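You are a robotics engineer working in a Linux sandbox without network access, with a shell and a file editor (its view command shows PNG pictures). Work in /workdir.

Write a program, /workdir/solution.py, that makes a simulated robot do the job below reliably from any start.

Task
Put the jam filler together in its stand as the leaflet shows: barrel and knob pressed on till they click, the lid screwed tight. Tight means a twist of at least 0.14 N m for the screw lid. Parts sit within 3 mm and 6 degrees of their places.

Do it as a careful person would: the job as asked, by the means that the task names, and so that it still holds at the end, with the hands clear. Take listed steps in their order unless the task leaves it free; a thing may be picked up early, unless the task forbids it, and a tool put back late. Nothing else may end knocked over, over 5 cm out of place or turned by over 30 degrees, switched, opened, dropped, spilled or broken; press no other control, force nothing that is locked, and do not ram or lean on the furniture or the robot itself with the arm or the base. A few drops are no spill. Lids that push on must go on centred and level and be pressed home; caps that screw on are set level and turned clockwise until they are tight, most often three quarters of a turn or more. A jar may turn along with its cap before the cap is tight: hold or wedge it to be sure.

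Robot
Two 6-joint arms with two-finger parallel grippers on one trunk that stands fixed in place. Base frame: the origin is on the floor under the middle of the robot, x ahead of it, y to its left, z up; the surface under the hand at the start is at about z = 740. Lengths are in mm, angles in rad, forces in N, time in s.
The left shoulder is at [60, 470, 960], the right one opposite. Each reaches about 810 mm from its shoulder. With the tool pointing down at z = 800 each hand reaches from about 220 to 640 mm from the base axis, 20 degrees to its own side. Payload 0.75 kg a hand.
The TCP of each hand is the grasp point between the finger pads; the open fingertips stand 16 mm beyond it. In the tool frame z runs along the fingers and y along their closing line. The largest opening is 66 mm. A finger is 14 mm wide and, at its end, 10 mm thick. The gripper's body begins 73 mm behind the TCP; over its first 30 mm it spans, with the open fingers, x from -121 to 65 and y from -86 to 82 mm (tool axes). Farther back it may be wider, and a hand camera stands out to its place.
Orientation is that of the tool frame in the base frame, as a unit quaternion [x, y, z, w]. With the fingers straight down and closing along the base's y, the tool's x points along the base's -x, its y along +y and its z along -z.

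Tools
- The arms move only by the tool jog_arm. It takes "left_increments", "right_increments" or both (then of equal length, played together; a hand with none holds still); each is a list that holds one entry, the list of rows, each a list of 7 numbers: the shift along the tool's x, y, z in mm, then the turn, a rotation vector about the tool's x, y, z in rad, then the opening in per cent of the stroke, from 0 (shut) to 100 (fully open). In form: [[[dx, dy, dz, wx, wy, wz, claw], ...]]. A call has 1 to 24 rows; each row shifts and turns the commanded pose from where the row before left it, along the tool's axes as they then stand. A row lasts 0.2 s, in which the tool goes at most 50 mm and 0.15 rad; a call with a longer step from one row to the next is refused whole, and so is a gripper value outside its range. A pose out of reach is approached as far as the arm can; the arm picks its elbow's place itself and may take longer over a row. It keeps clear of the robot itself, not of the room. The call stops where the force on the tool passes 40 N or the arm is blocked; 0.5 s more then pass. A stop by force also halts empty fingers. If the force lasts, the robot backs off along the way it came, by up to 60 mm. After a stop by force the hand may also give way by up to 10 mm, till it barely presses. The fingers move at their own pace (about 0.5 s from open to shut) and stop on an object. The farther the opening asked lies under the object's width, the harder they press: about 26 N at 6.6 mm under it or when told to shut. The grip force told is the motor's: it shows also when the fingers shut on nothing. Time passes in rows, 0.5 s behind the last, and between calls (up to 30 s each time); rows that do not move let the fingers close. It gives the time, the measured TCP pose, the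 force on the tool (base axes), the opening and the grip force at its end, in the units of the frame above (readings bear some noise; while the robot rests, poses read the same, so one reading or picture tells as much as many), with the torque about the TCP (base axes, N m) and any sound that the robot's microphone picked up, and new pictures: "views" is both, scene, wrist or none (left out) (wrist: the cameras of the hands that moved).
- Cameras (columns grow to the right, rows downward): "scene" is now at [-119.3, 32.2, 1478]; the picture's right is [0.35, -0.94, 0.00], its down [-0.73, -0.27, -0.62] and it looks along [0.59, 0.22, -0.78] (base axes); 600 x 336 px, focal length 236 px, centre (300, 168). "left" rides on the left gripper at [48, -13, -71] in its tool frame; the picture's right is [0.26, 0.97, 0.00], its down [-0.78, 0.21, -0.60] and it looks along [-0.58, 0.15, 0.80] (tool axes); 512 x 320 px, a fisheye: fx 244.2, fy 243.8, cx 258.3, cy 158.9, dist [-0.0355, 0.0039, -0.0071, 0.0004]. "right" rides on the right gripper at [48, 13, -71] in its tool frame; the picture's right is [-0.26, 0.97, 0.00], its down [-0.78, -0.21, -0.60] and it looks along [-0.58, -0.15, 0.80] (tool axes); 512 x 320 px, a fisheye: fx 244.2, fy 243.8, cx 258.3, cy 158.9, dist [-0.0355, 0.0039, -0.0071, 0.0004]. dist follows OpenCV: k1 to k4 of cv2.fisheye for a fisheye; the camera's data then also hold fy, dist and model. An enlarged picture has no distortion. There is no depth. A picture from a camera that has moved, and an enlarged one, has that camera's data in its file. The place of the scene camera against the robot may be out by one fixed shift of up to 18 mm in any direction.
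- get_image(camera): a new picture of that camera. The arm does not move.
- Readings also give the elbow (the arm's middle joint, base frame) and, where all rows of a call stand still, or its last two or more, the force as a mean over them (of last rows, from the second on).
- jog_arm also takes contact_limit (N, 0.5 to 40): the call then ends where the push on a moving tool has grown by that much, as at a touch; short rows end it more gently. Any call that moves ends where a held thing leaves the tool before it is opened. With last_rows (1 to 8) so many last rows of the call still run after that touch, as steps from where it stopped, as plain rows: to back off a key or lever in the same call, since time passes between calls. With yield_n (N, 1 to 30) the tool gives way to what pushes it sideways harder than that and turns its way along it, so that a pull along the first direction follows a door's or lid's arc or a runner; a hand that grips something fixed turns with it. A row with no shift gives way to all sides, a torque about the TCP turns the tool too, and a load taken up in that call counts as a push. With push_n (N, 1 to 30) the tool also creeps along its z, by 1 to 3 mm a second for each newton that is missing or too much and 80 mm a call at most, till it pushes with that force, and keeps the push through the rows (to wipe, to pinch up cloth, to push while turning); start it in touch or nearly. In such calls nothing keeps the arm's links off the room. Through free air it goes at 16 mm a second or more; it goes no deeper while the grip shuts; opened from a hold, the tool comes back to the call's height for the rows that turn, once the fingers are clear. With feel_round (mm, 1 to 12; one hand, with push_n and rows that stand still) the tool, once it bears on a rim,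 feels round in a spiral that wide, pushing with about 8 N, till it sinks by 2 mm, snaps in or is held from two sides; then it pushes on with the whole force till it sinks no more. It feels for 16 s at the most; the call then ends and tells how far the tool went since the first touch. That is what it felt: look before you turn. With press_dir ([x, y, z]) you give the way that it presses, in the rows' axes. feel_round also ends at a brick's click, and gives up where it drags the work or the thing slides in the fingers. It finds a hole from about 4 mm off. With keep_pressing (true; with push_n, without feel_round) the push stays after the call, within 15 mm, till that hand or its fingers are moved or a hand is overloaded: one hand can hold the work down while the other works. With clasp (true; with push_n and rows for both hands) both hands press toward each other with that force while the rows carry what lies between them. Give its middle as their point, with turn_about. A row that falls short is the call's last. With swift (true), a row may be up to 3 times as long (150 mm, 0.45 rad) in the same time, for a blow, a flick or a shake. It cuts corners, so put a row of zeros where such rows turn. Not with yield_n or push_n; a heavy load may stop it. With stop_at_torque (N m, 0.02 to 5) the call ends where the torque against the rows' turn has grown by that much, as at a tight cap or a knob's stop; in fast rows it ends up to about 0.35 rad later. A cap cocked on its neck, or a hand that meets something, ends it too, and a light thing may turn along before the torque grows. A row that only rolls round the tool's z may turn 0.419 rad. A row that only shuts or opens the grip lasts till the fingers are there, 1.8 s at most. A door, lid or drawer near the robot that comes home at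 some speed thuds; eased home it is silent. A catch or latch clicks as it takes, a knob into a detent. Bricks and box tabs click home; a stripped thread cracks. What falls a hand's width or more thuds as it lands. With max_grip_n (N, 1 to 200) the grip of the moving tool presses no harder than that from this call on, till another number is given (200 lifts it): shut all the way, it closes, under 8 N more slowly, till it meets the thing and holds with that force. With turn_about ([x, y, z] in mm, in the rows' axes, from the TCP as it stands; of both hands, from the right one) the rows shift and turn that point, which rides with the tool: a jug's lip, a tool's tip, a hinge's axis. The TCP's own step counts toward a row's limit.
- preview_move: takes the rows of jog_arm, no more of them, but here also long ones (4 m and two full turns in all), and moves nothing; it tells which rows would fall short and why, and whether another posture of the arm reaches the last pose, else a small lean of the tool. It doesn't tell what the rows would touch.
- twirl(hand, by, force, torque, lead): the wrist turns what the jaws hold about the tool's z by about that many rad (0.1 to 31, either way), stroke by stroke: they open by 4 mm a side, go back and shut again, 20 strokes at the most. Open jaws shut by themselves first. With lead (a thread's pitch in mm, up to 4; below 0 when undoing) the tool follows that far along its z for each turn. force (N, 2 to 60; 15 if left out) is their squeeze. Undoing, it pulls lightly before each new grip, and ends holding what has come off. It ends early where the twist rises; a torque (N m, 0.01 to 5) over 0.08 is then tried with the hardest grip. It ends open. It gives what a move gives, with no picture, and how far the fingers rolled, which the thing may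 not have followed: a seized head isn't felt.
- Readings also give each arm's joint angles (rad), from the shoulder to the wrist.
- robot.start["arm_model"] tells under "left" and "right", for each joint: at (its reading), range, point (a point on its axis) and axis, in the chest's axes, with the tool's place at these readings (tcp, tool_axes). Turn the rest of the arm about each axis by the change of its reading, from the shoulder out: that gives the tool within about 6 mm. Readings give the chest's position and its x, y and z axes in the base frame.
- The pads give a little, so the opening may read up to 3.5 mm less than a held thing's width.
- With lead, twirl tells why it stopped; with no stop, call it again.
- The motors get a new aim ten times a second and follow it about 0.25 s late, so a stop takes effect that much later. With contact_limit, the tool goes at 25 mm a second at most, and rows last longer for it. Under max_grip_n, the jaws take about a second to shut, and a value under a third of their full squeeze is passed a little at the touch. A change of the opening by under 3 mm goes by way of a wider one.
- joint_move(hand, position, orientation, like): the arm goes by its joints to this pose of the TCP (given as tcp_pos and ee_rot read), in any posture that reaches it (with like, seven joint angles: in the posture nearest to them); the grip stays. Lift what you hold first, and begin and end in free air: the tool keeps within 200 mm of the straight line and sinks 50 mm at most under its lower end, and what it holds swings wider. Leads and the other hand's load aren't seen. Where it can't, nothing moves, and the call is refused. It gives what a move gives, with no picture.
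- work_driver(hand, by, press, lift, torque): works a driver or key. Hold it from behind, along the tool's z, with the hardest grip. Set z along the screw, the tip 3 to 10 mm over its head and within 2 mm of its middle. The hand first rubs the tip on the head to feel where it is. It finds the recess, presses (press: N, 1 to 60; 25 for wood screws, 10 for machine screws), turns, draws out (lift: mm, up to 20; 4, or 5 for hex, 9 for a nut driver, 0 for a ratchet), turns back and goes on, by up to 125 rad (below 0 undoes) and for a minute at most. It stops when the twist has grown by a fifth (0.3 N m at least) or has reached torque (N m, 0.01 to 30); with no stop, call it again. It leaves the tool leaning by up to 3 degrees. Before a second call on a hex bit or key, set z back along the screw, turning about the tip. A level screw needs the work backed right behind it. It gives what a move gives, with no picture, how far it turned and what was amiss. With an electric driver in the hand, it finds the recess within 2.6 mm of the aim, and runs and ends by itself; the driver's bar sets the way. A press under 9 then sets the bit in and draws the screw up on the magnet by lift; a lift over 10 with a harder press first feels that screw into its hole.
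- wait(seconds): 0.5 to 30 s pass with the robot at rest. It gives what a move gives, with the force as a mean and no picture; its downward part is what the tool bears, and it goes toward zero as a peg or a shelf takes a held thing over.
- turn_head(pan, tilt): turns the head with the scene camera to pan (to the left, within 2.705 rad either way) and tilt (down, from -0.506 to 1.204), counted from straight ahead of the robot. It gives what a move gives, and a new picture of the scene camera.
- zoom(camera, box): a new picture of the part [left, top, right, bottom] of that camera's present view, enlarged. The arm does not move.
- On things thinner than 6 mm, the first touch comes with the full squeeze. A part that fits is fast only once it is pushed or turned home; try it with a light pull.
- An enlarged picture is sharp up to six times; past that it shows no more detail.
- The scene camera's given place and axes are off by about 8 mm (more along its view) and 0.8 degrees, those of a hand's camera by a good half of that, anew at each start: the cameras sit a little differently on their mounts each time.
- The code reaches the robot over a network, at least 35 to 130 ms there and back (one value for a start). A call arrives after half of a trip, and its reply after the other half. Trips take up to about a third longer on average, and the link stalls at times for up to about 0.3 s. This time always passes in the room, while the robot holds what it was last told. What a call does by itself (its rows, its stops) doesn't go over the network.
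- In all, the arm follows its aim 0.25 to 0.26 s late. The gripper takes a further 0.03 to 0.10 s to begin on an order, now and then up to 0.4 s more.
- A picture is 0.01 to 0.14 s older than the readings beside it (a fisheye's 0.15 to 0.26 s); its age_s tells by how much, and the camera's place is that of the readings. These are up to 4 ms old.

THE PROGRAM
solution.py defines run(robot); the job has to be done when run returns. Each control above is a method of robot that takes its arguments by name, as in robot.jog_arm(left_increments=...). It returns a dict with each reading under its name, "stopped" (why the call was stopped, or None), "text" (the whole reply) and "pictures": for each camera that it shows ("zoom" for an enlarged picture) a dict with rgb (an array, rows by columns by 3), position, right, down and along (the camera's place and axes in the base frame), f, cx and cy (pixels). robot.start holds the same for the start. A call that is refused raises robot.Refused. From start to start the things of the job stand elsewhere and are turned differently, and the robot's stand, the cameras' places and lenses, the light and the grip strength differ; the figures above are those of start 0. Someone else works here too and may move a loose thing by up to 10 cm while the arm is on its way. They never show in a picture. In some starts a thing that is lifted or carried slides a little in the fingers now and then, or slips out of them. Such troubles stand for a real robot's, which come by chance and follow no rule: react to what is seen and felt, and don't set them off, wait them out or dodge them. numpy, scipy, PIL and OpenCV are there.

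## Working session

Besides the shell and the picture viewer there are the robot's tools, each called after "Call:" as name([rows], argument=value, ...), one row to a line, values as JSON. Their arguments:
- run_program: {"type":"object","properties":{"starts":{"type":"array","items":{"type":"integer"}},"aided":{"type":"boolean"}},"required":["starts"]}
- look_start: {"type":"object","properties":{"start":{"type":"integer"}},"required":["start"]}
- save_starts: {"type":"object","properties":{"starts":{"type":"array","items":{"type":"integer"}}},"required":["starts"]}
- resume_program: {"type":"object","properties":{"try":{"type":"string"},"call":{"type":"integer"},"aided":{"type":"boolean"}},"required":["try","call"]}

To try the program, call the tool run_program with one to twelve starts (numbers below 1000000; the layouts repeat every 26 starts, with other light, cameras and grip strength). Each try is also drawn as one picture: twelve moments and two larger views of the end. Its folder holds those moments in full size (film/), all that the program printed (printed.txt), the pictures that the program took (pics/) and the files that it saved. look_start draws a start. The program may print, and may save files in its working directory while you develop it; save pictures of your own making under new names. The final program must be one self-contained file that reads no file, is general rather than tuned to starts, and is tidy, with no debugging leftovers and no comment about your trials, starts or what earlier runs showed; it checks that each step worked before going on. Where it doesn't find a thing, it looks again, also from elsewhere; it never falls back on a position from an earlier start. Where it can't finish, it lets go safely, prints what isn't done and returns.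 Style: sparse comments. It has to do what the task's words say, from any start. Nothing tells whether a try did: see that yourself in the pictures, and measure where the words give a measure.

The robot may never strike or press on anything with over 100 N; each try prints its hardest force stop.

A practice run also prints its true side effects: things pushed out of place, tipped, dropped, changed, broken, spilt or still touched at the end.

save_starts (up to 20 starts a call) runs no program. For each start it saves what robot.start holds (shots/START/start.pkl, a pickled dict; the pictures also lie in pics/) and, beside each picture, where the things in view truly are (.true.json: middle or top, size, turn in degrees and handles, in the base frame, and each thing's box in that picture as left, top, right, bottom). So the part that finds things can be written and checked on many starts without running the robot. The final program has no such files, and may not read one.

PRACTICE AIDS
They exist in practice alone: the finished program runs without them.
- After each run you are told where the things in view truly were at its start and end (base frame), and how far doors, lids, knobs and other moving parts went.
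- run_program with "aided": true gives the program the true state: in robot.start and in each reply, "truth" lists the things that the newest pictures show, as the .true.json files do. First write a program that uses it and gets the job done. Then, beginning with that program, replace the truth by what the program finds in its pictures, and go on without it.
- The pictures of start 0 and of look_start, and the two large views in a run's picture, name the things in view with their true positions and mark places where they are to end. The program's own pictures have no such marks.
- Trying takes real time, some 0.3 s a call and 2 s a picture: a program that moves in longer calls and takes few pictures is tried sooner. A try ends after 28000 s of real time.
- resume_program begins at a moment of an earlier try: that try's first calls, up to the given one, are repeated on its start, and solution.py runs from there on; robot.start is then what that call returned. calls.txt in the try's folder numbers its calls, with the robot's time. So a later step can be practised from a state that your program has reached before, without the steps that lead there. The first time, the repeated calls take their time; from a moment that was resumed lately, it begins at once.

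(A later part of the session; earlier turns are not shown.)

View /tmp/sheet0.png

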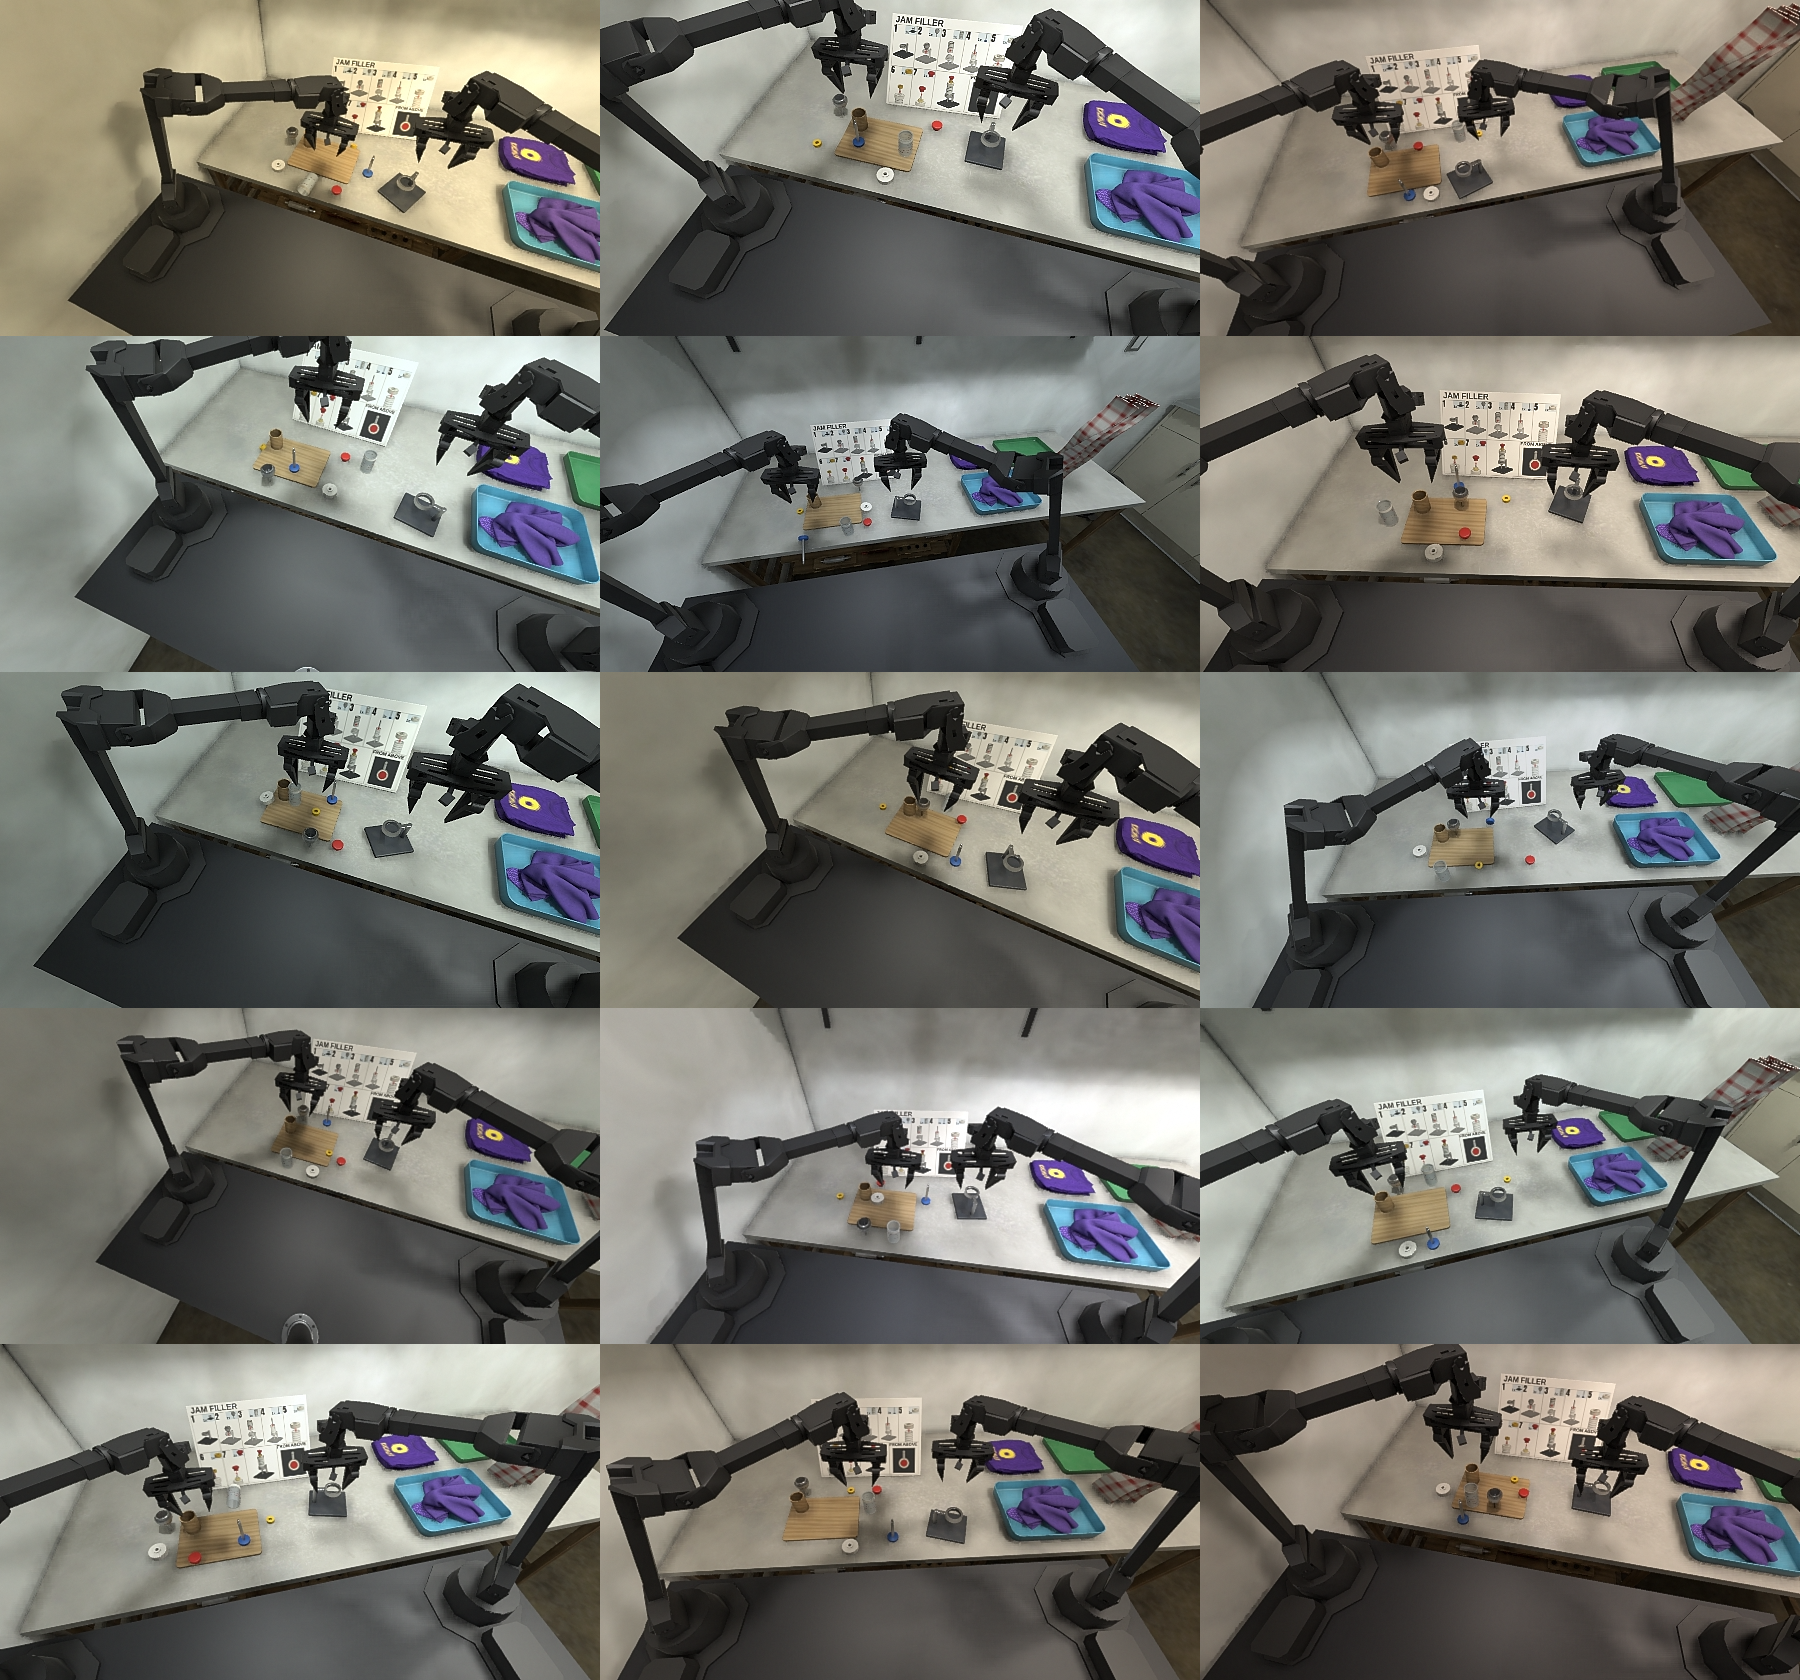

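```bash
cd /workdir; cat > solution.py <<'E'
import numpy as np, pickle
from scipy.spatial.transform import Rotation as Rot
from PIL import Image

def proj(p, X):
    d = np.array(X)-p['position']
    z = d@p['along']
    return p['cx']+p['f']*(d@p['right'])/z, p['cy']+p['f']*(d@p['down'])/z

def run(robot):
    q=[0,1,0,0]
    r=robot.joint_move(hand='left', position=[300,560,1080], orientation=q)
    print(r['text'])
    r=robot.joint_move(hand='right', position=[300,-560,1080], orientation=q)
    print(r['text'])
    r=robot.turn_head(pan=0.05,tilt=0.75)
    print(r['text'])
    p=r['pictures']['scene']
    print(r['truth'])
    T={t['name']:t for t in r['truth']} if isinstance(r['truth'],list) else r['truth']
    for n,t in T.items():
        u,v=proj(p,t['centre'])
        if n=='filler leaflet':
            for du in (-35,0,35):
              for dv in (-18,18):
                z=robot.zoom(camera='scene',box=[int(u+du-35),int(v+dv-25),int(u+du+35),int(v+dv+25)])
            z=robot.zoom(camera='scene',box=[int(u-70),int(v-50),int(u+70),int(v+50)])
        else:
            z=robot.zoom(camera='scene',box=[int(u-30),int(v-25),int(u+30),int(v+25)])
        print(n,z['text'],{k:(v if k!='rgb' else v.shape) for k,v in z['pictures']['zoom'].items()})
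E
```

```text
(no output)
```

Call:
run_program(starts=[2], aided=true)

```text
start 2: the program ran to its end; ended at 6 s after 10 calls; force stops 0; side effects: none; picture: runs/004_start2/film.png
truly, at the start (base frame, mm): filler stand middle [344.0, 18.0, 782.0], turned -162.0 degrees; long nozzle middle [561.0, 303.0, 781.0], turned 37.0 degrees; piston middle [317.0, 232.0, 796.0], turned -161.0 degrees; stop collar middle [556.0, -51.0, 746.0], turned -162.0 degrees; barrel middle [558.0, 28.0, 780.0], turned 56.0 degrees; screw lid middle [306.0, 156.0, 751.0], turned -63.0 degrees; knob middle [526.0, 195.0, 760.0], turned 173.0 degrees; drying board middle [440.0, 250.0, 777.0], turned -90.0 degrees; filler leaflet middle [722.0, 106.0, 873.0], turned -91.0 degrees
truly, at the end (base frame, mm): filler stand middle [344.0, 18.0, 782.0], turned -162.0 degrees; long nozzle middle [561.0, 303.0, 781.0], turned 37.0 degrees; piston middle [317.0, 232.0, 796.0], turned -161.0 degrees; stop collar middle [556.0, -51.0, 746.0], turned -162.0 degrees; barrel middle [558.0, 28.0, 780.0], turned 56.0 degrees; screw lid middle [306.0, 156.0, 751.0], turned -63.0 degrees; knob middle [526.0, 195.0, 760.0], turned 173.0 degrees
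'tilt': 0, 'foot_top_z': [740.0, 820.0]}, {'name': 'screw lid', 'centre': [306.0, 156.0, 751.0], 'size': [54.0, 54.0, 22.0], 'yaw': -63.0, 'tilt': 0, 'foot_top_z': [740.0, 762.0]}, {'name': 'knob', 'centre': [526.0, 195.0, 760.0], 'size': [38.0, 38.0, 23.0], 'yaw': 173.0, 'tilt': 0, 'foot_top_z': [749.0, 772.0]}]
filler stand 6.72 times; it has an f, cx and cy of its own {'position': array([-103.5,    5.3, 1492.5]), 'right': array([ 0.051 , -0.9987,  0.    ]), 'down': array([-0.6809, -0.0348, -0.7315]), 'along': array([ 0.7306,  0.0373, -0.6818]), 'f': 1552.1, 'cx': 286.6, 'cy': -241.9, 'age_s': 0.021, 'rgb': (336, 600, 3)}
long nozzle 6.72 times; it has an f, cx and cy of its own {'position': array([-103.5,    5.3, 1492.5]), 'right': array([ 0.0511, -0.9987,  0.    ]), 'down': array([-0.6809, -0.0348, -0.7315]), 'along': array([ 0.7306,  0.0373, -0.6818]), 'f': 1552.1, 'cx': 716.6, 'cy': 80.6, 'age_s': 0.033, 'rgb': (336, 600, 3)}
piston 6.72 times; it has an f, cx and cy of its own {'position': array([-103.5,    5.3, 1492.5]), 'right': array([ 0.0511, -0.9987,  0.    ]), 'down': array([-0.6809, -0.0348, -0.7315]), 'along': array([ 0.7306,  0.0373, -0.6818]), 'f': 1552.1, 'cx': 703.2, 'cy': -248.6, 'age_s': 0.033, 'rgb': (336, 600, 3)}
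stop collar 6.72 times; it has an f, cx and cy of its own {'position': array([-103.5,    5.3, 1492.5]), 'right': array([ 0.0511, -0.9987,  0.    ]), 'down': array([-0.6809, -0.0348, -0.7315]), 'along': array([ 0.7306,  0.0373, -0.6818]), 'f': 1552.1, 'cx': 165.6, 'cy': 13.4, 'age_s': 0.034, 'rgb': (336, 600, 3)}
barrel 6.72 times; it has an f, cx and cy of its own {'position': array([-103.5,    5.3, 1492.5]), 'right': array([ 0.0511, -0.9987,  0.    ]), 'down': array([-0.6809, -0.0348, -0.7315]), 'along': array([ 0.7306,  0.0373, -0.6818]), 'f': 1552.1, 'cx': 286.6, 'cy': 60.5, 'age_s': 0.024, 'rgb': (336, 600, 3)}
screw lid 6.72 times; it has an f, cx and cy of its own {'position': array([-103.5,    5.3, 1492.5]), 'right': array([ 0.0511, -0.9987,  0.    ]), 'down': array([-0.6809, -0.0348, -0.7315]), 'along': array([ 0.7306,  0.0373, -0.6818]), 'f': 1552.1, 'cx': 548.6, 'cy': -322.6, 'age_s': 0.048, 'rgb': (336, 600, 3)}
knob 6.72 times; it has an f, cx and cy of its own {'position': array([-103.5,    5.3, 1492.5]), 'right': array([ 0.0511, -0.9987,  0.    ]), 'down': array([-0.6809, -0.0348, -0.7315]), 'along': array([ 0.7306,  0.0373, -0.6818]), 'f': 1552.1, 'cx': 555.4, 'cy': 6.7, 'age_s': 0.038, 'rgb': (336, 600, 3)}
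```

```bash
cd /workdir; ls runs/004_start2 runs/004_start2/*; cat runs/004_start2/calls.txt; head -c 3000 runs/004_start2/printed.txt
```

```text
runs/004_start2/calls.txt
runs/004_start2/film.png
runs/004_start2/printed.txt
runs/004_start2/solution.py

runs/004_start2:
calls.txt
film
film.png
pics
printed.txt
solution.py

runs/004_start2/film:
00_0s.png
01_0s.png
02_0s.png
03_5s.png
04_5s.png
05_5s.png
06_5s.png
07_5s.png
08_5s.png
09_6s.png
10_6s.png
11_6s.png

runs/004_start2/pics:
000_left.json
000_left.png
000_right.json
000_right.png
000_scene.json
000_scene.png
003_scene.json
003_scene.png
004_zoom.json
004_zoom.png
005_zoom.json
005_zoom.png
006_zoom.json
006_zoom.png
007_zoom.json
007_zoom.png
008_zoom.json
008_zoom.png
009_zoom.json
009_zoom.png
010_zoom.json
010_zoom.png
1 1.9 s joint_move
2 4.2 s joint_move
3 5.4 s turn_head
4 5.5 s zoom
5 5.8 s zoom
6 5.9 s zoom
7 6.0 s zoom
8 6.1 s zoom
9 6.2 s zoom
10 6.3 s zoom
time: 1.9
left_tcp_pos: [304.4, 560.2, 1074.3]
left_ee_rot: [0.001, 1.0, -0.004, -0.008]
left_contact_force: [4.3, 1.5, 1.2]
left_wrist_torque: [0.02, -0.12, 0.0]
left_opening: 65.7
left_gripper_force: 0.1
left_joint angles: [-0.354, -0.314, 0.0, 1.85, 0.002, 1.623, -0.356]
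left_elbow: [28.6, 457.2, 1264.3]
right_tcp_pos: [347.6, -63.3, 961.0]
right_ee_rot: [-0.001, 1.0, -0.004, -0.004]
right_contact_force: [1.3, 2.2, 1.4]
right_wrist_torque: [-0.1, 0.02, -0.01]
right_opening: 66.0
right_gripper_force: 0.0
right_joint angles: [0.955, 0.525, 0.0, 1.141, 0.002, 1.487, 0.951]
right_elbow: [178.2, -304.7, 1191.2]
chest position: [0.1, -0.0, 960.1]
chest axes: [[1.0, 0.0, 0.0], [0.0, 1.0, 0.0], [0.0, 0.0, 1.0]]
head pan, tilt: [-0.194, 0.972]
time: 4.2
left_tcp_pos: [303.4, 560.4, 1074.0]
left_ee_rot: [0.0, 1.0, -0.004, -0.008]
left_contact_force: [3.2, 0.5, 0.8]
left_wrist_torque: [0.01, -0.1, 0.04]
left_opening: 65.7
left_gripper_force: 0.0
left_joint angles: [-0.358, -0.316, 0.0, 1.852, 0.002, 1.623, -0.358]
left_elbow: [28.6, 457.2, 1264.3]
right_tcp_pos: [304.9, -560.4, 1074.3]
right_ee_rot: [0.001, 1.0, 0.003, -0.008]
right_contact_force: [3.8, -1.9, 1.2]
right_wrist_torque: [-0.02, -0.11, 0.0]
right_opening: 66.0
right_gripper_force: 0.0
right_joint angles: [-0.353, -0.312, 0.0, 1.848, 0.0, 1.623, -0.353]
right_elbow: [25.2, -460.2, 1263.3]
chest position: [0.1, -0.0, 960.1]
chest axes: [[1.0, -0.0001, 0.0], [0.0001, 1.0, 0.0], [0.0, 0.0, 1.0]]
head pan, tilt: [-0.194, 0.972]
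time: 5.4
left_tcp_pos: [303.2, 560.4, 1073.9]
left_ee_rot: [0.0, 1.0, -0.004, -0.009]
left_contact_force: [3.4, 0.2, 0.5]
left_wrist_torque: [0.05, -0.1, 0.0]
left_opening: 65.7
left_gripper_force: 0.1
left_joint angles: [-0.358, -0.316, 0.0, 1.854, 0.002, 1.623, -0.358]
left_elbow: [28.6, 457.2, 1264.3]
right_tcp_pos: [304.3, -560.2, 1074.2]
right_ee_rot: [0.001, 1.0, 0.003, -0.008]
right_contact_force: [3.0, -1.1, 1.4]
right_wrist_torque: [0.0, -0.12, -0.01]
right_opening: 66.0
right_gripper_force: 0.0
right_joint angles: [-0.354, -0.314, 0.0, 1.85, 0.0, 1.623, -0.354]
right_elbow: [27.5, -455.8, 1262.6]
chest position: [0.1, -0.0, 960.1]
chest axes: [[1.0, 0.0, 0.0], [0.0, 1.0, 0.0], [0.0, 0.0, 1.0]]
head pan, tilt: [0.051, 0.75]
[{'name': 'filler stand', 'centre': [344.0, 18.0, 782.0], 'size': [120.0, 135.0, 85.0], 'yaw': -162.0, 'tilt': 0, 'foot_top_z': [740.0, 825.0]}, {'name': 'long nozzle', 'centre': [561.0, 303.0, 781.0], 'size': [52.0, 52.0, 82.0], 'yaw': 37.0, 'tilt': 0, 'foot_top_z': [740.0, 822.0]}, {'name': 'piston', 'centre': [317.0, 232.0, 796.0], 'size': [39.0, 39.0, 113.0], 'yaw': -161.0, 'tilt': 0, 'foot_top_z': [740.0, 853.0]}, {'name': 'stop collar', 'centre': [556.0, -51.0, 746.0], 'size': [28.0, 28.0, 12.0], 'yaw': -162.0, 'tilt': 0, 'foot_top_z': [740.0, 752.0]}, {'name': 'barrel', 'centre': [558.0, 28.0, 780.0], 'size': [46.0, 46.0, 80.0], 'yaw': 56.0, 'tilt': 0, 'foot_top_z': [740.0, 820.0]}, {'name': 'screw lid', 'centre': [306.0, 156.0, 751.0],
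```

View /workdir/runs/004_start2/film.png

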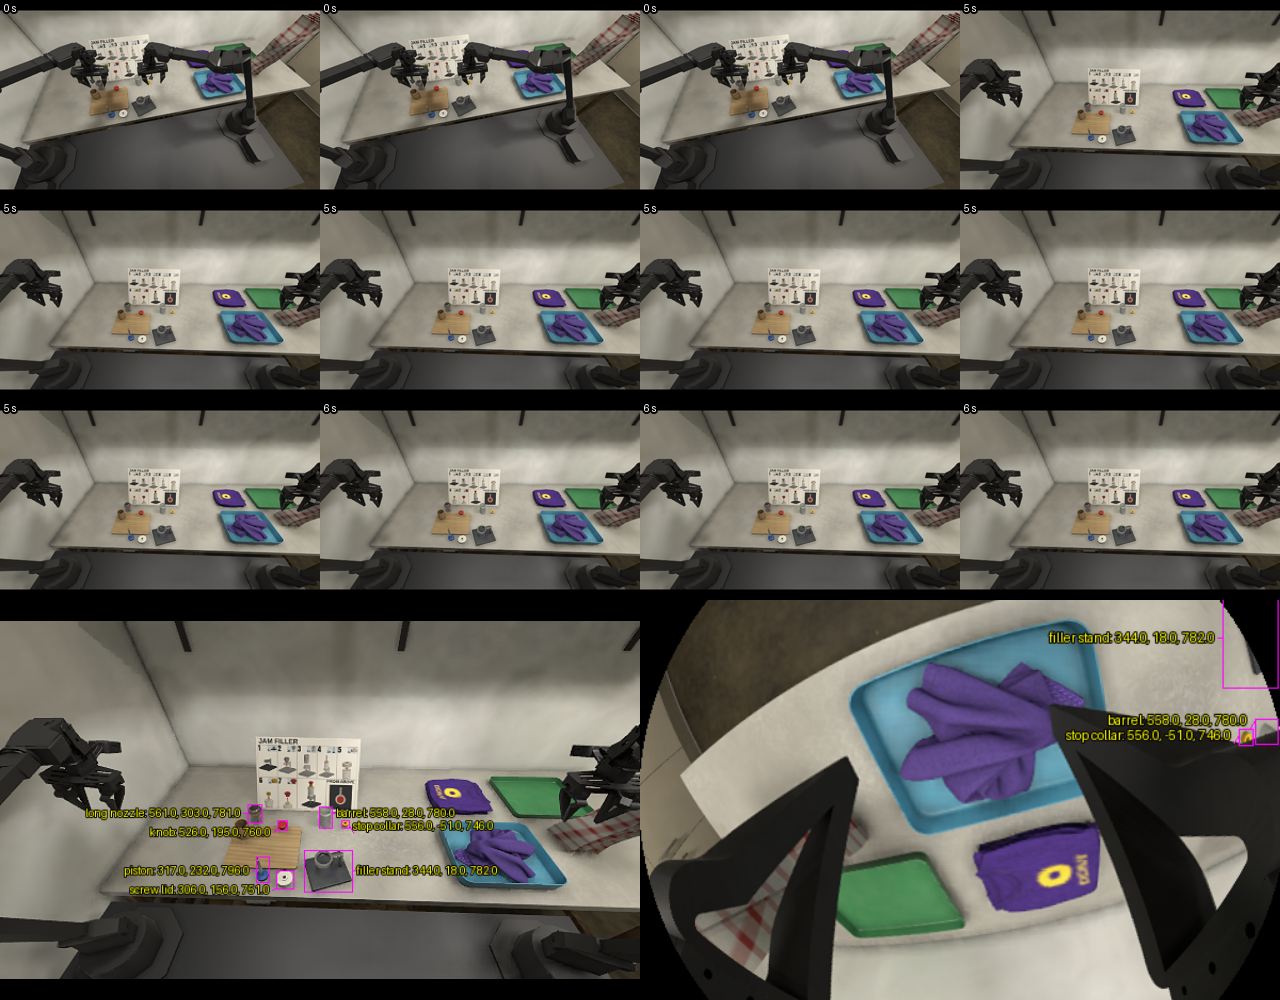

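```bash
cd /workdir; mkdir -p tools; cat > tools/sheet.py <<'E'
import sys
from PIL import Image, ImageDraw
out=sys.argv[1]; nc=int(sys.argv[2]); fs=sys.argv[3:]
ims=[Image.open(f).convert('RGB') for f in fs]
w=max(i.width for i in ims); h=max(i.height for i in ims)
nr=(len(ims)+nc-1)//nc
W=Image.new('RGB',(w*nc,h*nr))
for k,(i,f) in enumerate(zip(ims,fs)):
    ImageDraw.Draw(i).text((3,3),f.split('/')[-1],fill=(255,255,0))
    W.paste(i,(w*(k%nc),h*(k//nc)))
W.save(out)
E
python3 tools/sheet.py /tmp/a.png 3 runs/004_start2/pics/0*_zoom.png runs/004_start2/pics/003_scene.png
cat > solution.py <<'E'
import numpy as np, pickle
from scipy.spatial.transform import Rotation as Rot
from PIL import Image

def proj(p, X):
    d = np.array(X)-p['position']
    z = d@p['along']
    return p['cx']+p['f']*(d@p['right'])/z, p['cy']+p['f']*(d@p['down'])/z

def run(robot):
    q=[0,1,0,0]
    r=robot.joint_move(hand='left', position=[300,560,1080], orientation=q)
    r=robot.joint_move(hand='right', position=[300,-560,1080], orientation=q)
    r=robot.turn_head(pan=0.05,tilt=0.75)
    z=robot.zoom(camera='scene',box=[230,105,350,185])
    R=Rot.from_euler('y',-0.5)*Rot.from_quat(q)
    r=robot.joint_move(hand='left', position=[520,110,1000], orientation=R.as_quat().tolist())
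    r=robot.get_image(camera='left')
    print(r['text'])
    for v in (0,80,160):
        for u in (0,128,256):
            z=robot.zoom(camera='left',box=[u+40,v,u+40+200,v+125])
            print(z['text'],{k:(v if k!='rgb' else v.shape) for k,v in z['pictures']['zoom'].items()})
E
```

```text
(no output)
```

View /tmp/a.png

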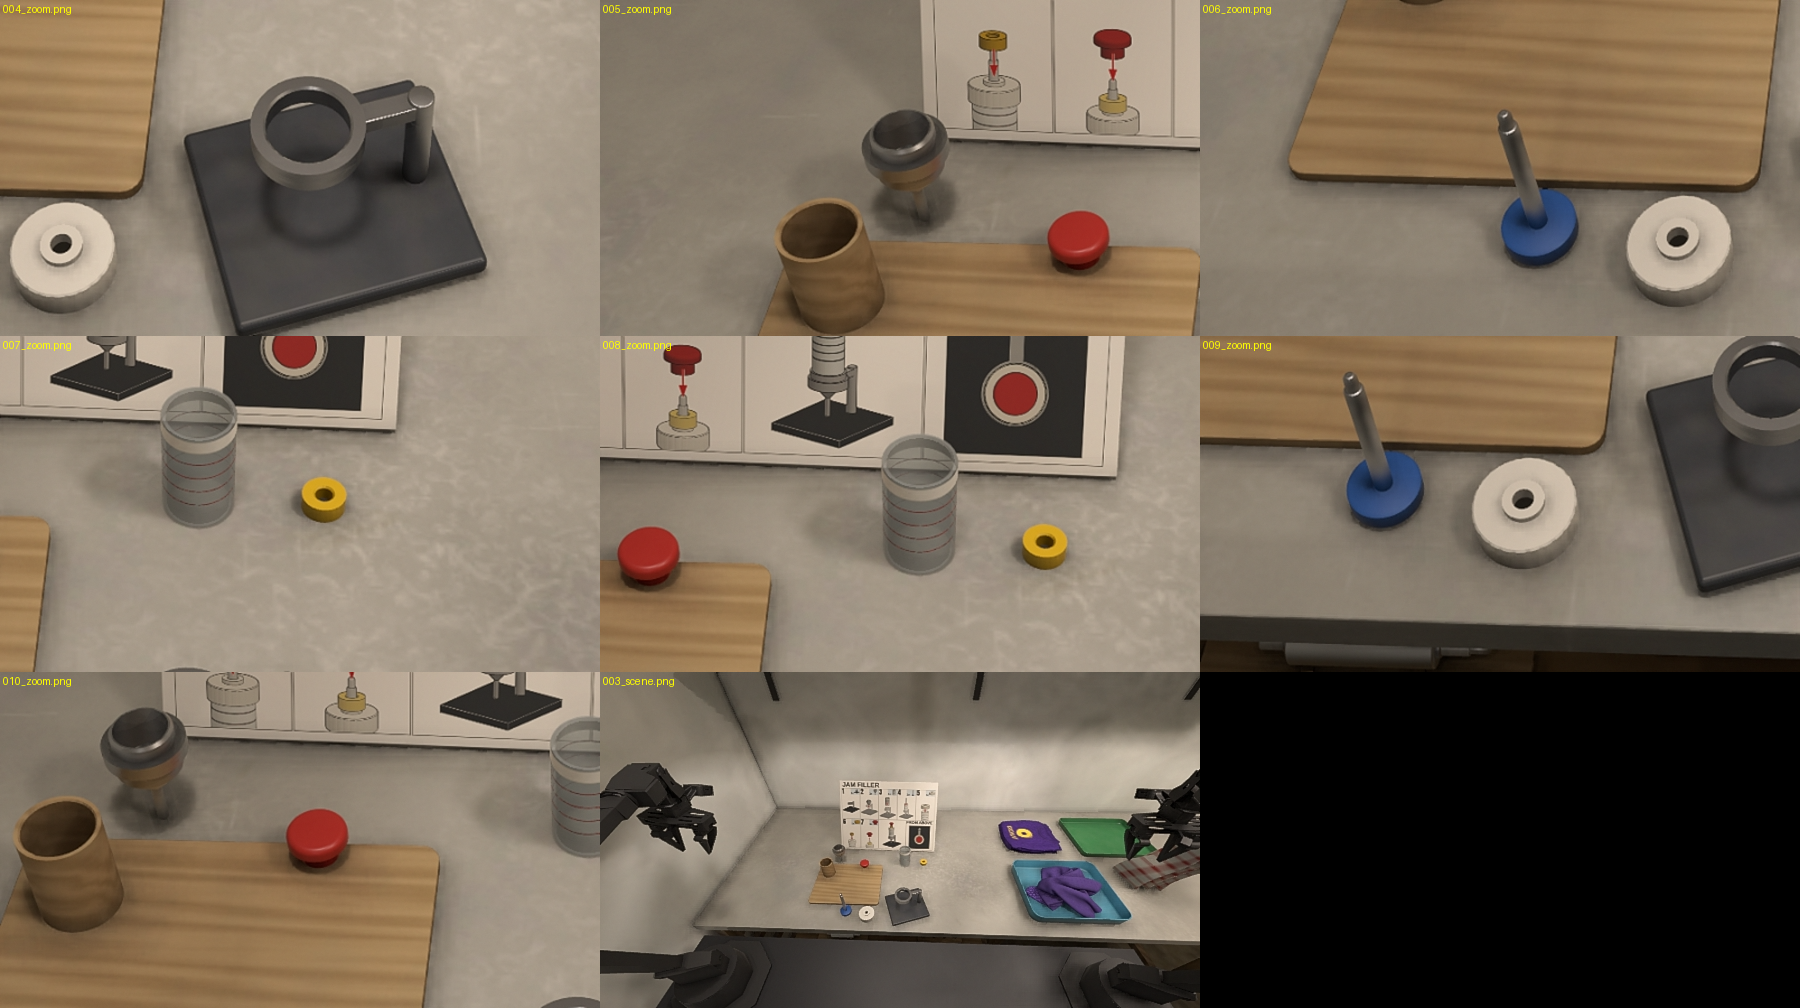

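Call:
run_program(starts=[2], aided=true)

```text
start 2: the program ran to its end; ended at 9 s after 15 calls; force stops 0; side effects: none; picture: runs/005_start2/film.png
truly, at the start (base frame, mm): filler stand middle [344.0, 18.0, 782.0], turned -162.0 degrees; long nozzle middle [561.0, 303.0, 781.0], turned 37.0 degrees; piston middle [317.0, 232.0, 796.0], turned -161.0 degrees; stop collar middle [556.0, -51.0, 746.0], turned -162.0 degrees; barrel middle [558.0, 28.0, 780.0], turned 56.0 degrees; screw lid middle [306.0, 156.0, 751.0], turned -63.0 degrees; knob middle [526.0, 195.0, 760.0], turned 173.0 degrees; drying board middle [440.0, 250.0, 777.0], turned -90.0 degrees; filler leaflet middle [722.0, 106.0, 873.0], turned -91.0 degrees
truly, at the end (base frame, mm): filler stand middle [344.0, 18.0, 782.0], turned -162.0 degrees; long nozzle middle [561.0, 303.0, 781.0], turned 37.0 degrees; piston middle [317.0, 232.0, 796.0], turned -161.0 degrees; stop collar middle [556.0, -51.0, 746.0], turned -162.0 degrees; barrel middle [558.0, 28.0, 780.0], turned 56.0 degrees; screw lid middle [306.0, 156.0, 751.0], turned -63.0 degrees; knob middle [526.0, 195.0, 760.0], turned 173.0 degrees; filler leaflet middle [722.0, 106.0, 873.0], turned -91.0 degrees; drying board middle [440.0, 250.0, 777.0], turned -90.0 degrees
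array([ 0.8815,  0.161 , -0.4439]), 'f': 247.5, 'cx': 530.5, 'cy': 530.5, 'age_s': 0.217, 'rgb': (512, 512, 3)}
1.96 times; it has an f, cx and cy of its own {'position': array([ 442. ,   98.6, 1032.4]), 'right': array([-0.2283,  0.9682, -0.1022]), 'down': array([0.4132, 0.1914, 0.8903]), 'along': array([ 0.8816,  0.161 , -0.4437]), 'f': 478.0, 'cx': 226.5, 'cy': 496.4, 'age_s': 0.217, 'rgb': (512, 512, 3)}
1.05 times; it has an f, cx and cy of its own {'position': array([ 442. ,   98.6, 1032.4]), 'right': array([-0.2283,  0.9682, -0.1023]), 'down': array([0.4131, 0.1915, 0.8904]), 'along': array([ 0.8816,  0.161 , -0.4436]), 'f': 255.6, 'cx': -36.3, 'cy': 548.0, 'age_s': 0.228, 'rgb': (512, 512, 3)}
1.55 times; it has an f, cx and cy of its own {'position': array([ 442. ,   98.6, 1032.4]), 'right': array([-0.2283,  0.9682, -0.1023]), 'down': array([0.413 , 0.1915, 0.8904]), 'along': array([ 0.8816,  0.161 , -0.4436]), 'f': 379.5, 'cx': 540.4, 'cy': 299.4, 'age_s': 0.208, 'rgb': (512, 512, 3)}
2.29 times; it has an f, cx and cy of its own {'position': array([ 442. ,   98.6, 1032.4]), 'right': array([-0.2282,  0.9682, -0.1025]), 'down': array([0.413 , 0.1915, 0.8904]), 'along': array([ 0.8816,  0.161 , -0.4436]), 'f': 559.0, 'cx': 227.4, 'cy': 300.2, 'age_s': 0.209, 'rgb': (512, 512, 3)}
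1.31 times; it has an f, cx and cy of its own {'position': array([ 442. ,   98.6, 1032.4]), 'right': array([-0.2282,  0.9682, -0.1025]), 'down': array([0.4129, 0.1916, 0.8904]), 'along': array([ 0.8817,  0.1609, -0.4435]), 'f': 319.9, 'cx': -50.0, 'cy': 297.9, 'age_s': 0.199, 'rgb': (512, 512, 3)}
1.34 times; it has an f, cx and cy of its own {'position': array([ 442. ,   98.6, 1032.4]), 'right': array([-0.2282,  0.9682, -0.1026]), 'down': array([0.4129, 0.1916, 0.8904]), 'along': array([ 0.8817,  0.1609, -0.4435]), 'f': 328.3, 'cx': 536.4, 'cy': 99.8, 'age_s': 0.223, 'rgb': (512, 512, 3)}
2.12 times; it has an f, cx and cy of its own {'position': array([ 442. ,   98.6, 1032.4]), 'right': array([-0.2282,  0.9682, -0.1026]), 'down': array([0.4129, 0.1916, 0.8904]), 'along': array([ 0.8817,  0.1609, -0.4434]), 'f': 518.9, 'cx': 227.0, 'cy': 90.7, 'age_s': 0.213, 'rgb': (512, 512, 3)}
0.98 times; it has an f, cx and cy of its own {'position': array([ 442. ,   98.5, 1032.5]), 'right': array([-0.2282,  0.9682, -0.1027]), 'down': array([0.4128, 0.1917, 0.8904]), 'along': array([ 0.8817,  0.1609, -0.4434]), 'f': 239.3, 'cx': -1.2, 'cy': -1.2, 'age_s': 0.214, 'rgb': (512, 512, 3)}
```

```bash
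cd /workdir; ls runs/005_start2/pics; python3 tools/sheet.py /tmp/a.png 3 runs/005_start2/pics/0{07,08,09,10,11,12,13,14,15}_zoom.png;  python3 tools/sheet.py /tmp/b.png 2 runs/005_start2/pics/004_zoom.png runs/005_start2/pics/006_left.png
```

```text
000_left.json
000_left.png
000_right.json
000_right.png
000_scene.json
000_scene.png
003_scene.json
003_scene.png
004_zoom.json
004_zoom.png
006_left.json
006_left.png
007_zoom.json
007_zoom.png
008_zoom.json
008_zoom.png
009_zoom.json
009_zoom.png
010_zoom.json
010_zoom.png
011_zoom.json
011_zoom.png
012_zoom.json
012_zoom.png
013_zoom.json
013_zoom.png
014_zoom.json
014_zoom.png
015_zoom.json
015_zoom.png
```

View /tmp/a.png

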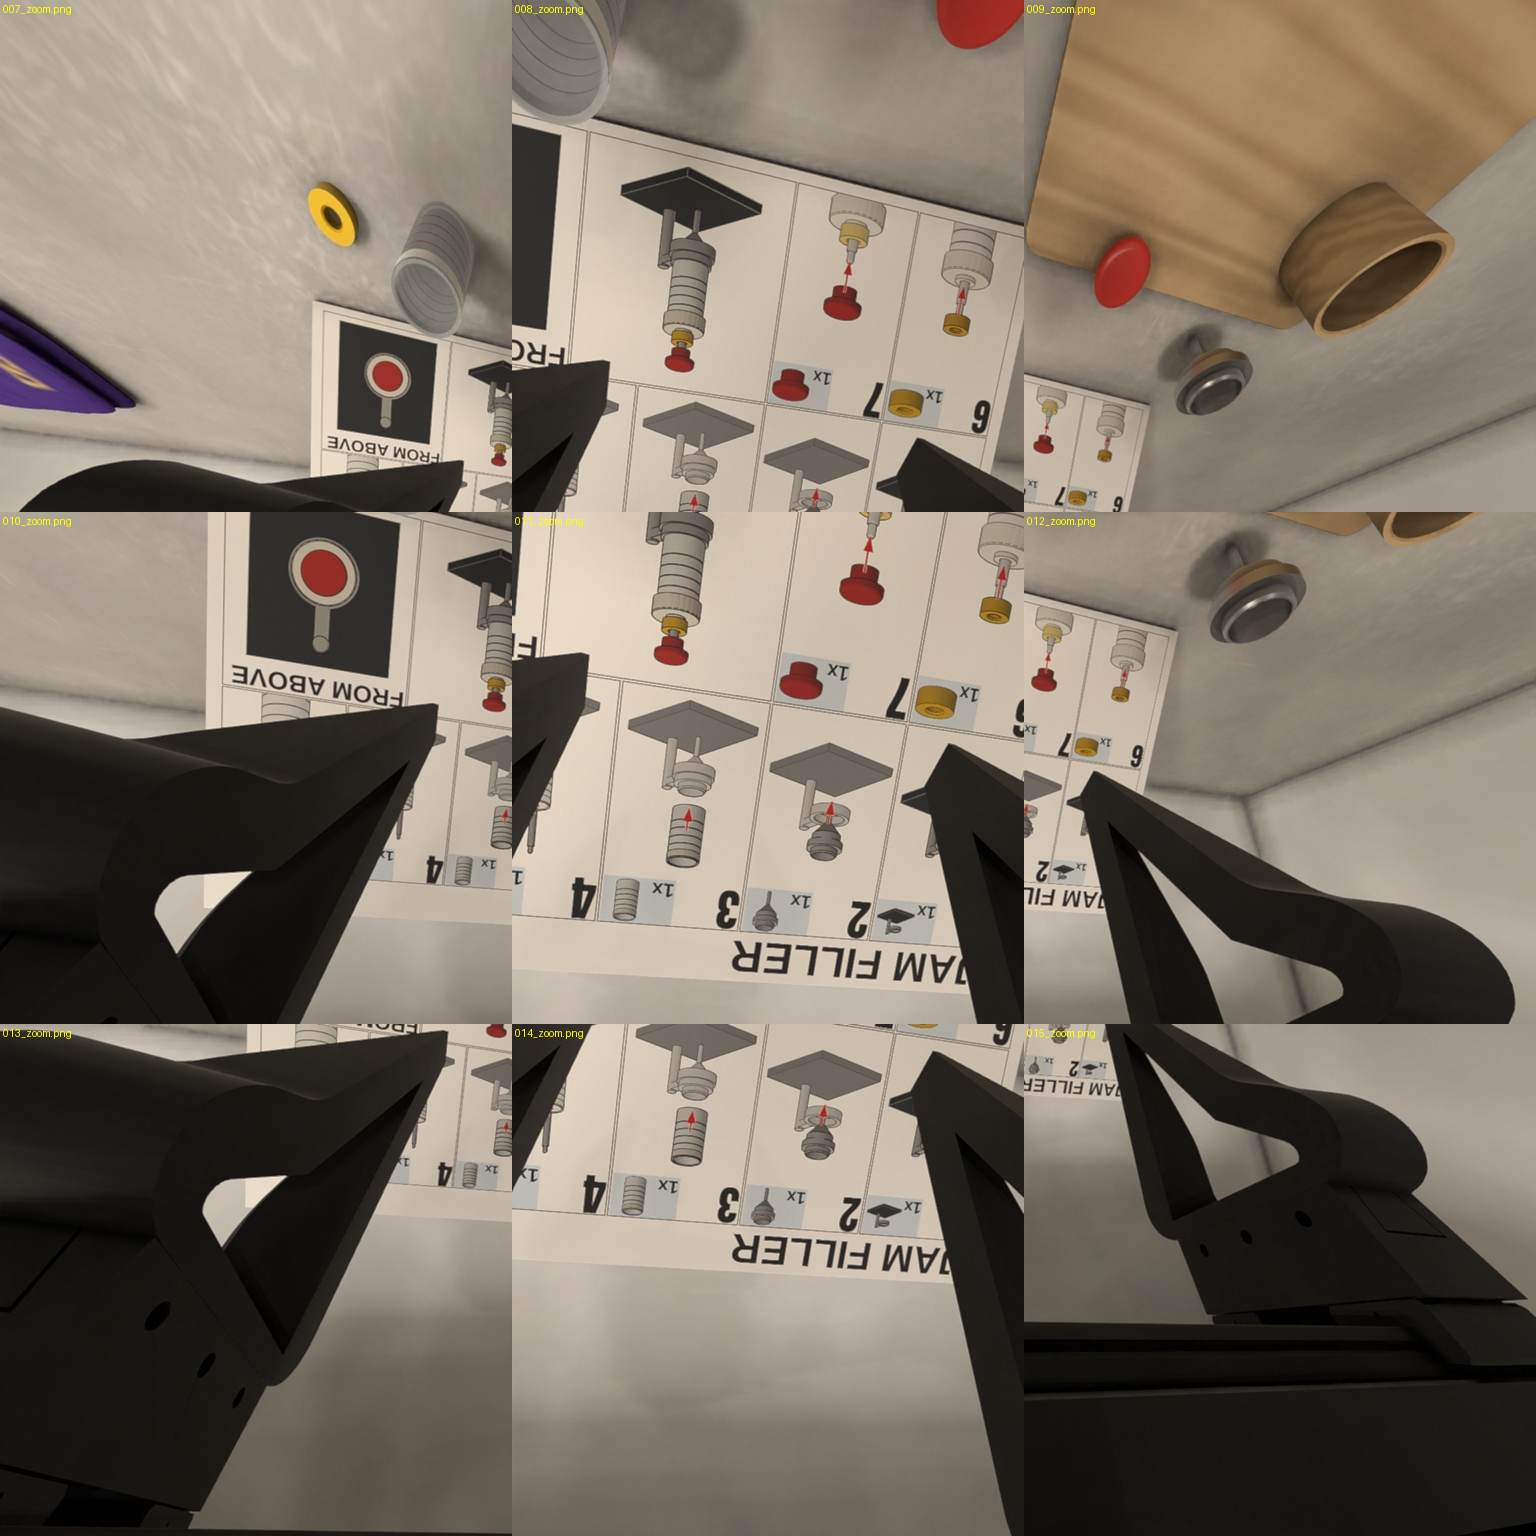

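View /tmp/b.png

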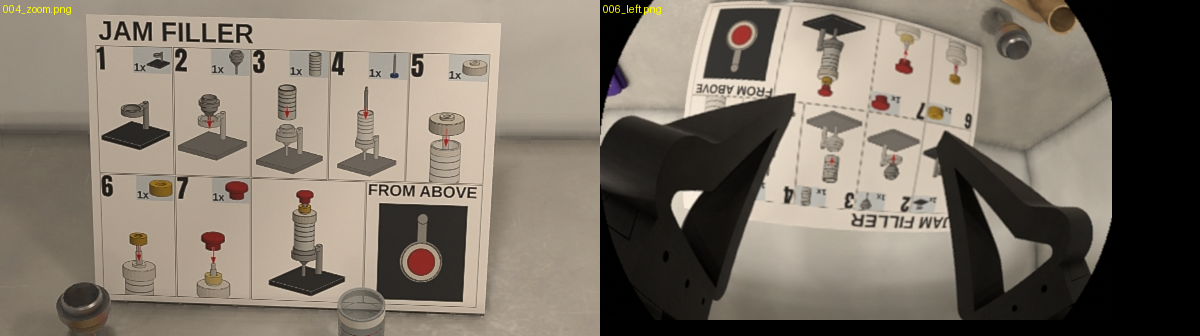

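```bash
cd /workdir; mkdir -p dev; cat > dev/base0.py <<'E'
import numpy as np, pickle, os, time
from scipy.spatial.transform import Rotation as Rot
import cv2
np.set_printoptions(precision=2, suppress=True, linewidth=160)

def proj(p, X):
    d = np.atleast_2d(X)-p['position']
    x,y,z = d@p['right'], d@p['down'], d@p['along']
    if p.get('model')=='fisheye':
        r=np.hypot(x,y)+1e-9; t=np.arctan2(r,z); k=p['dist']
        td=t*(1+k[0]*t**2+k[1]*t**4+k[2]*t**6+k[3]*t**8)
        return np.c_[p['cx']+p['f']*td*x/r, p['cy']+p['fy']*td*y/r]
    return np.c_[p['cx']+p['f']*x/z, p['cy']+p['f']*y/z]

def toolR(head, pitch, roll=0):
    return (Rot.from_euler('z',head)*Rot.from_euler('y',-pitch)*Rot.from_quat([0,1,0,0])*Rot.from_euler('z',roll)).as_matrix()

class Arm:
    def __init__(s, robot, side):
        s.robot, s.side = robot, side
        s.take(robot.start); s.cp, s.cR = s.p.copy(), s.R.copy(); s.claw=100
    def take(s, r):
        s.r=r
        s.p=np.array(r[s.side+'_tcp_pos'],float); s.R=Rot.from_quat(r[s.side+'_ee_rot']).as_matrix()
        s.F=np.array(r[s.side+'_contact_force']); s.T=np.array(r[s.side+'_wrist_torque']); s.open=r[s.side+'_opening']
        s.q=np.array(r[s.side+'_joint angles'])
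    def jm(s,p,R,**k):
        r=s.robot.joint_move(hand=s.side, position=list(map(float,p)), orientation=Rot.from_matrix(R).as_quat().tolist(),**k)
        s.take(r); s.cp,s.cR=np.array(p,float),R.copy(); return r
    def rows(s,rows,**k):
        r=s.robot.jog_arm(**{s.side+'_increments':[[list(map(float,x)) for x in rows]]},**k)
        s.take(r); return r
    def to(s,p,R=None,step=25,hold=0,claw=None,**k):
        R=s.cR if R is None else R
        if claw is not None: s.claw=claw
        w=Rot.from_matrix(s.cR.T@R).as_rotvec(); d=np.array(p)-s.cp
        n=int(max(1,np.ceil(np.linalg.norm(d)/step),np.ceil(np.linalg.norm(w)/0.12)))
        rows=[]; Rc=s.cR
        for i in range(n):
            rows.append([*(Rc.T@d/n),*(w/n),s.claw]); Rc=Rc@Rot.from_rotvec(w/n).as_matrix()
        rows+=[[0]*6+[s.claw]]*hold
        for i in range(0,len(rows),24): r=s.rows(rows[i:i+24],**k)
        s.cp,s.cR=np.array(p,float),R.copy()
        return r
    def err(s):
        return s.p-s.cp, np.degrees(Rot.from_matrix(s.R@s.cR.T).as_rotvec())
E
cat > /tmp/e.py <<'E'
def run(robot):
    print(os.getcwd(), os.listdir('.')[:20], os.cpu_count())
    L=Arm(robot,'left'); R=Arm(robot,'right')
    L.jm([300,560,1080],toolR(0,0))
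    R.jm([420,-150,950],toolR(0.7,0))
    print(R.err(),R.F)
    for ax in range(3):
        for stepv,n in ((1,8),(-1,12),(1,4)):
            for i in range(n):
                d=np.zeros(3); d[ax]=stepv
                R.to(R.cp+d)
                print(ax,stepv,R.cp,R.p,*R.err(),R.F,R.r['time'])
    for i in range(3):
        R.take(robot.wait(seconds=2)); print('wait',R.p)
    print(R.r['text'])
E
cat dev/base0.py /tmp/e.py > solution.py
```

```text
(no output)
```

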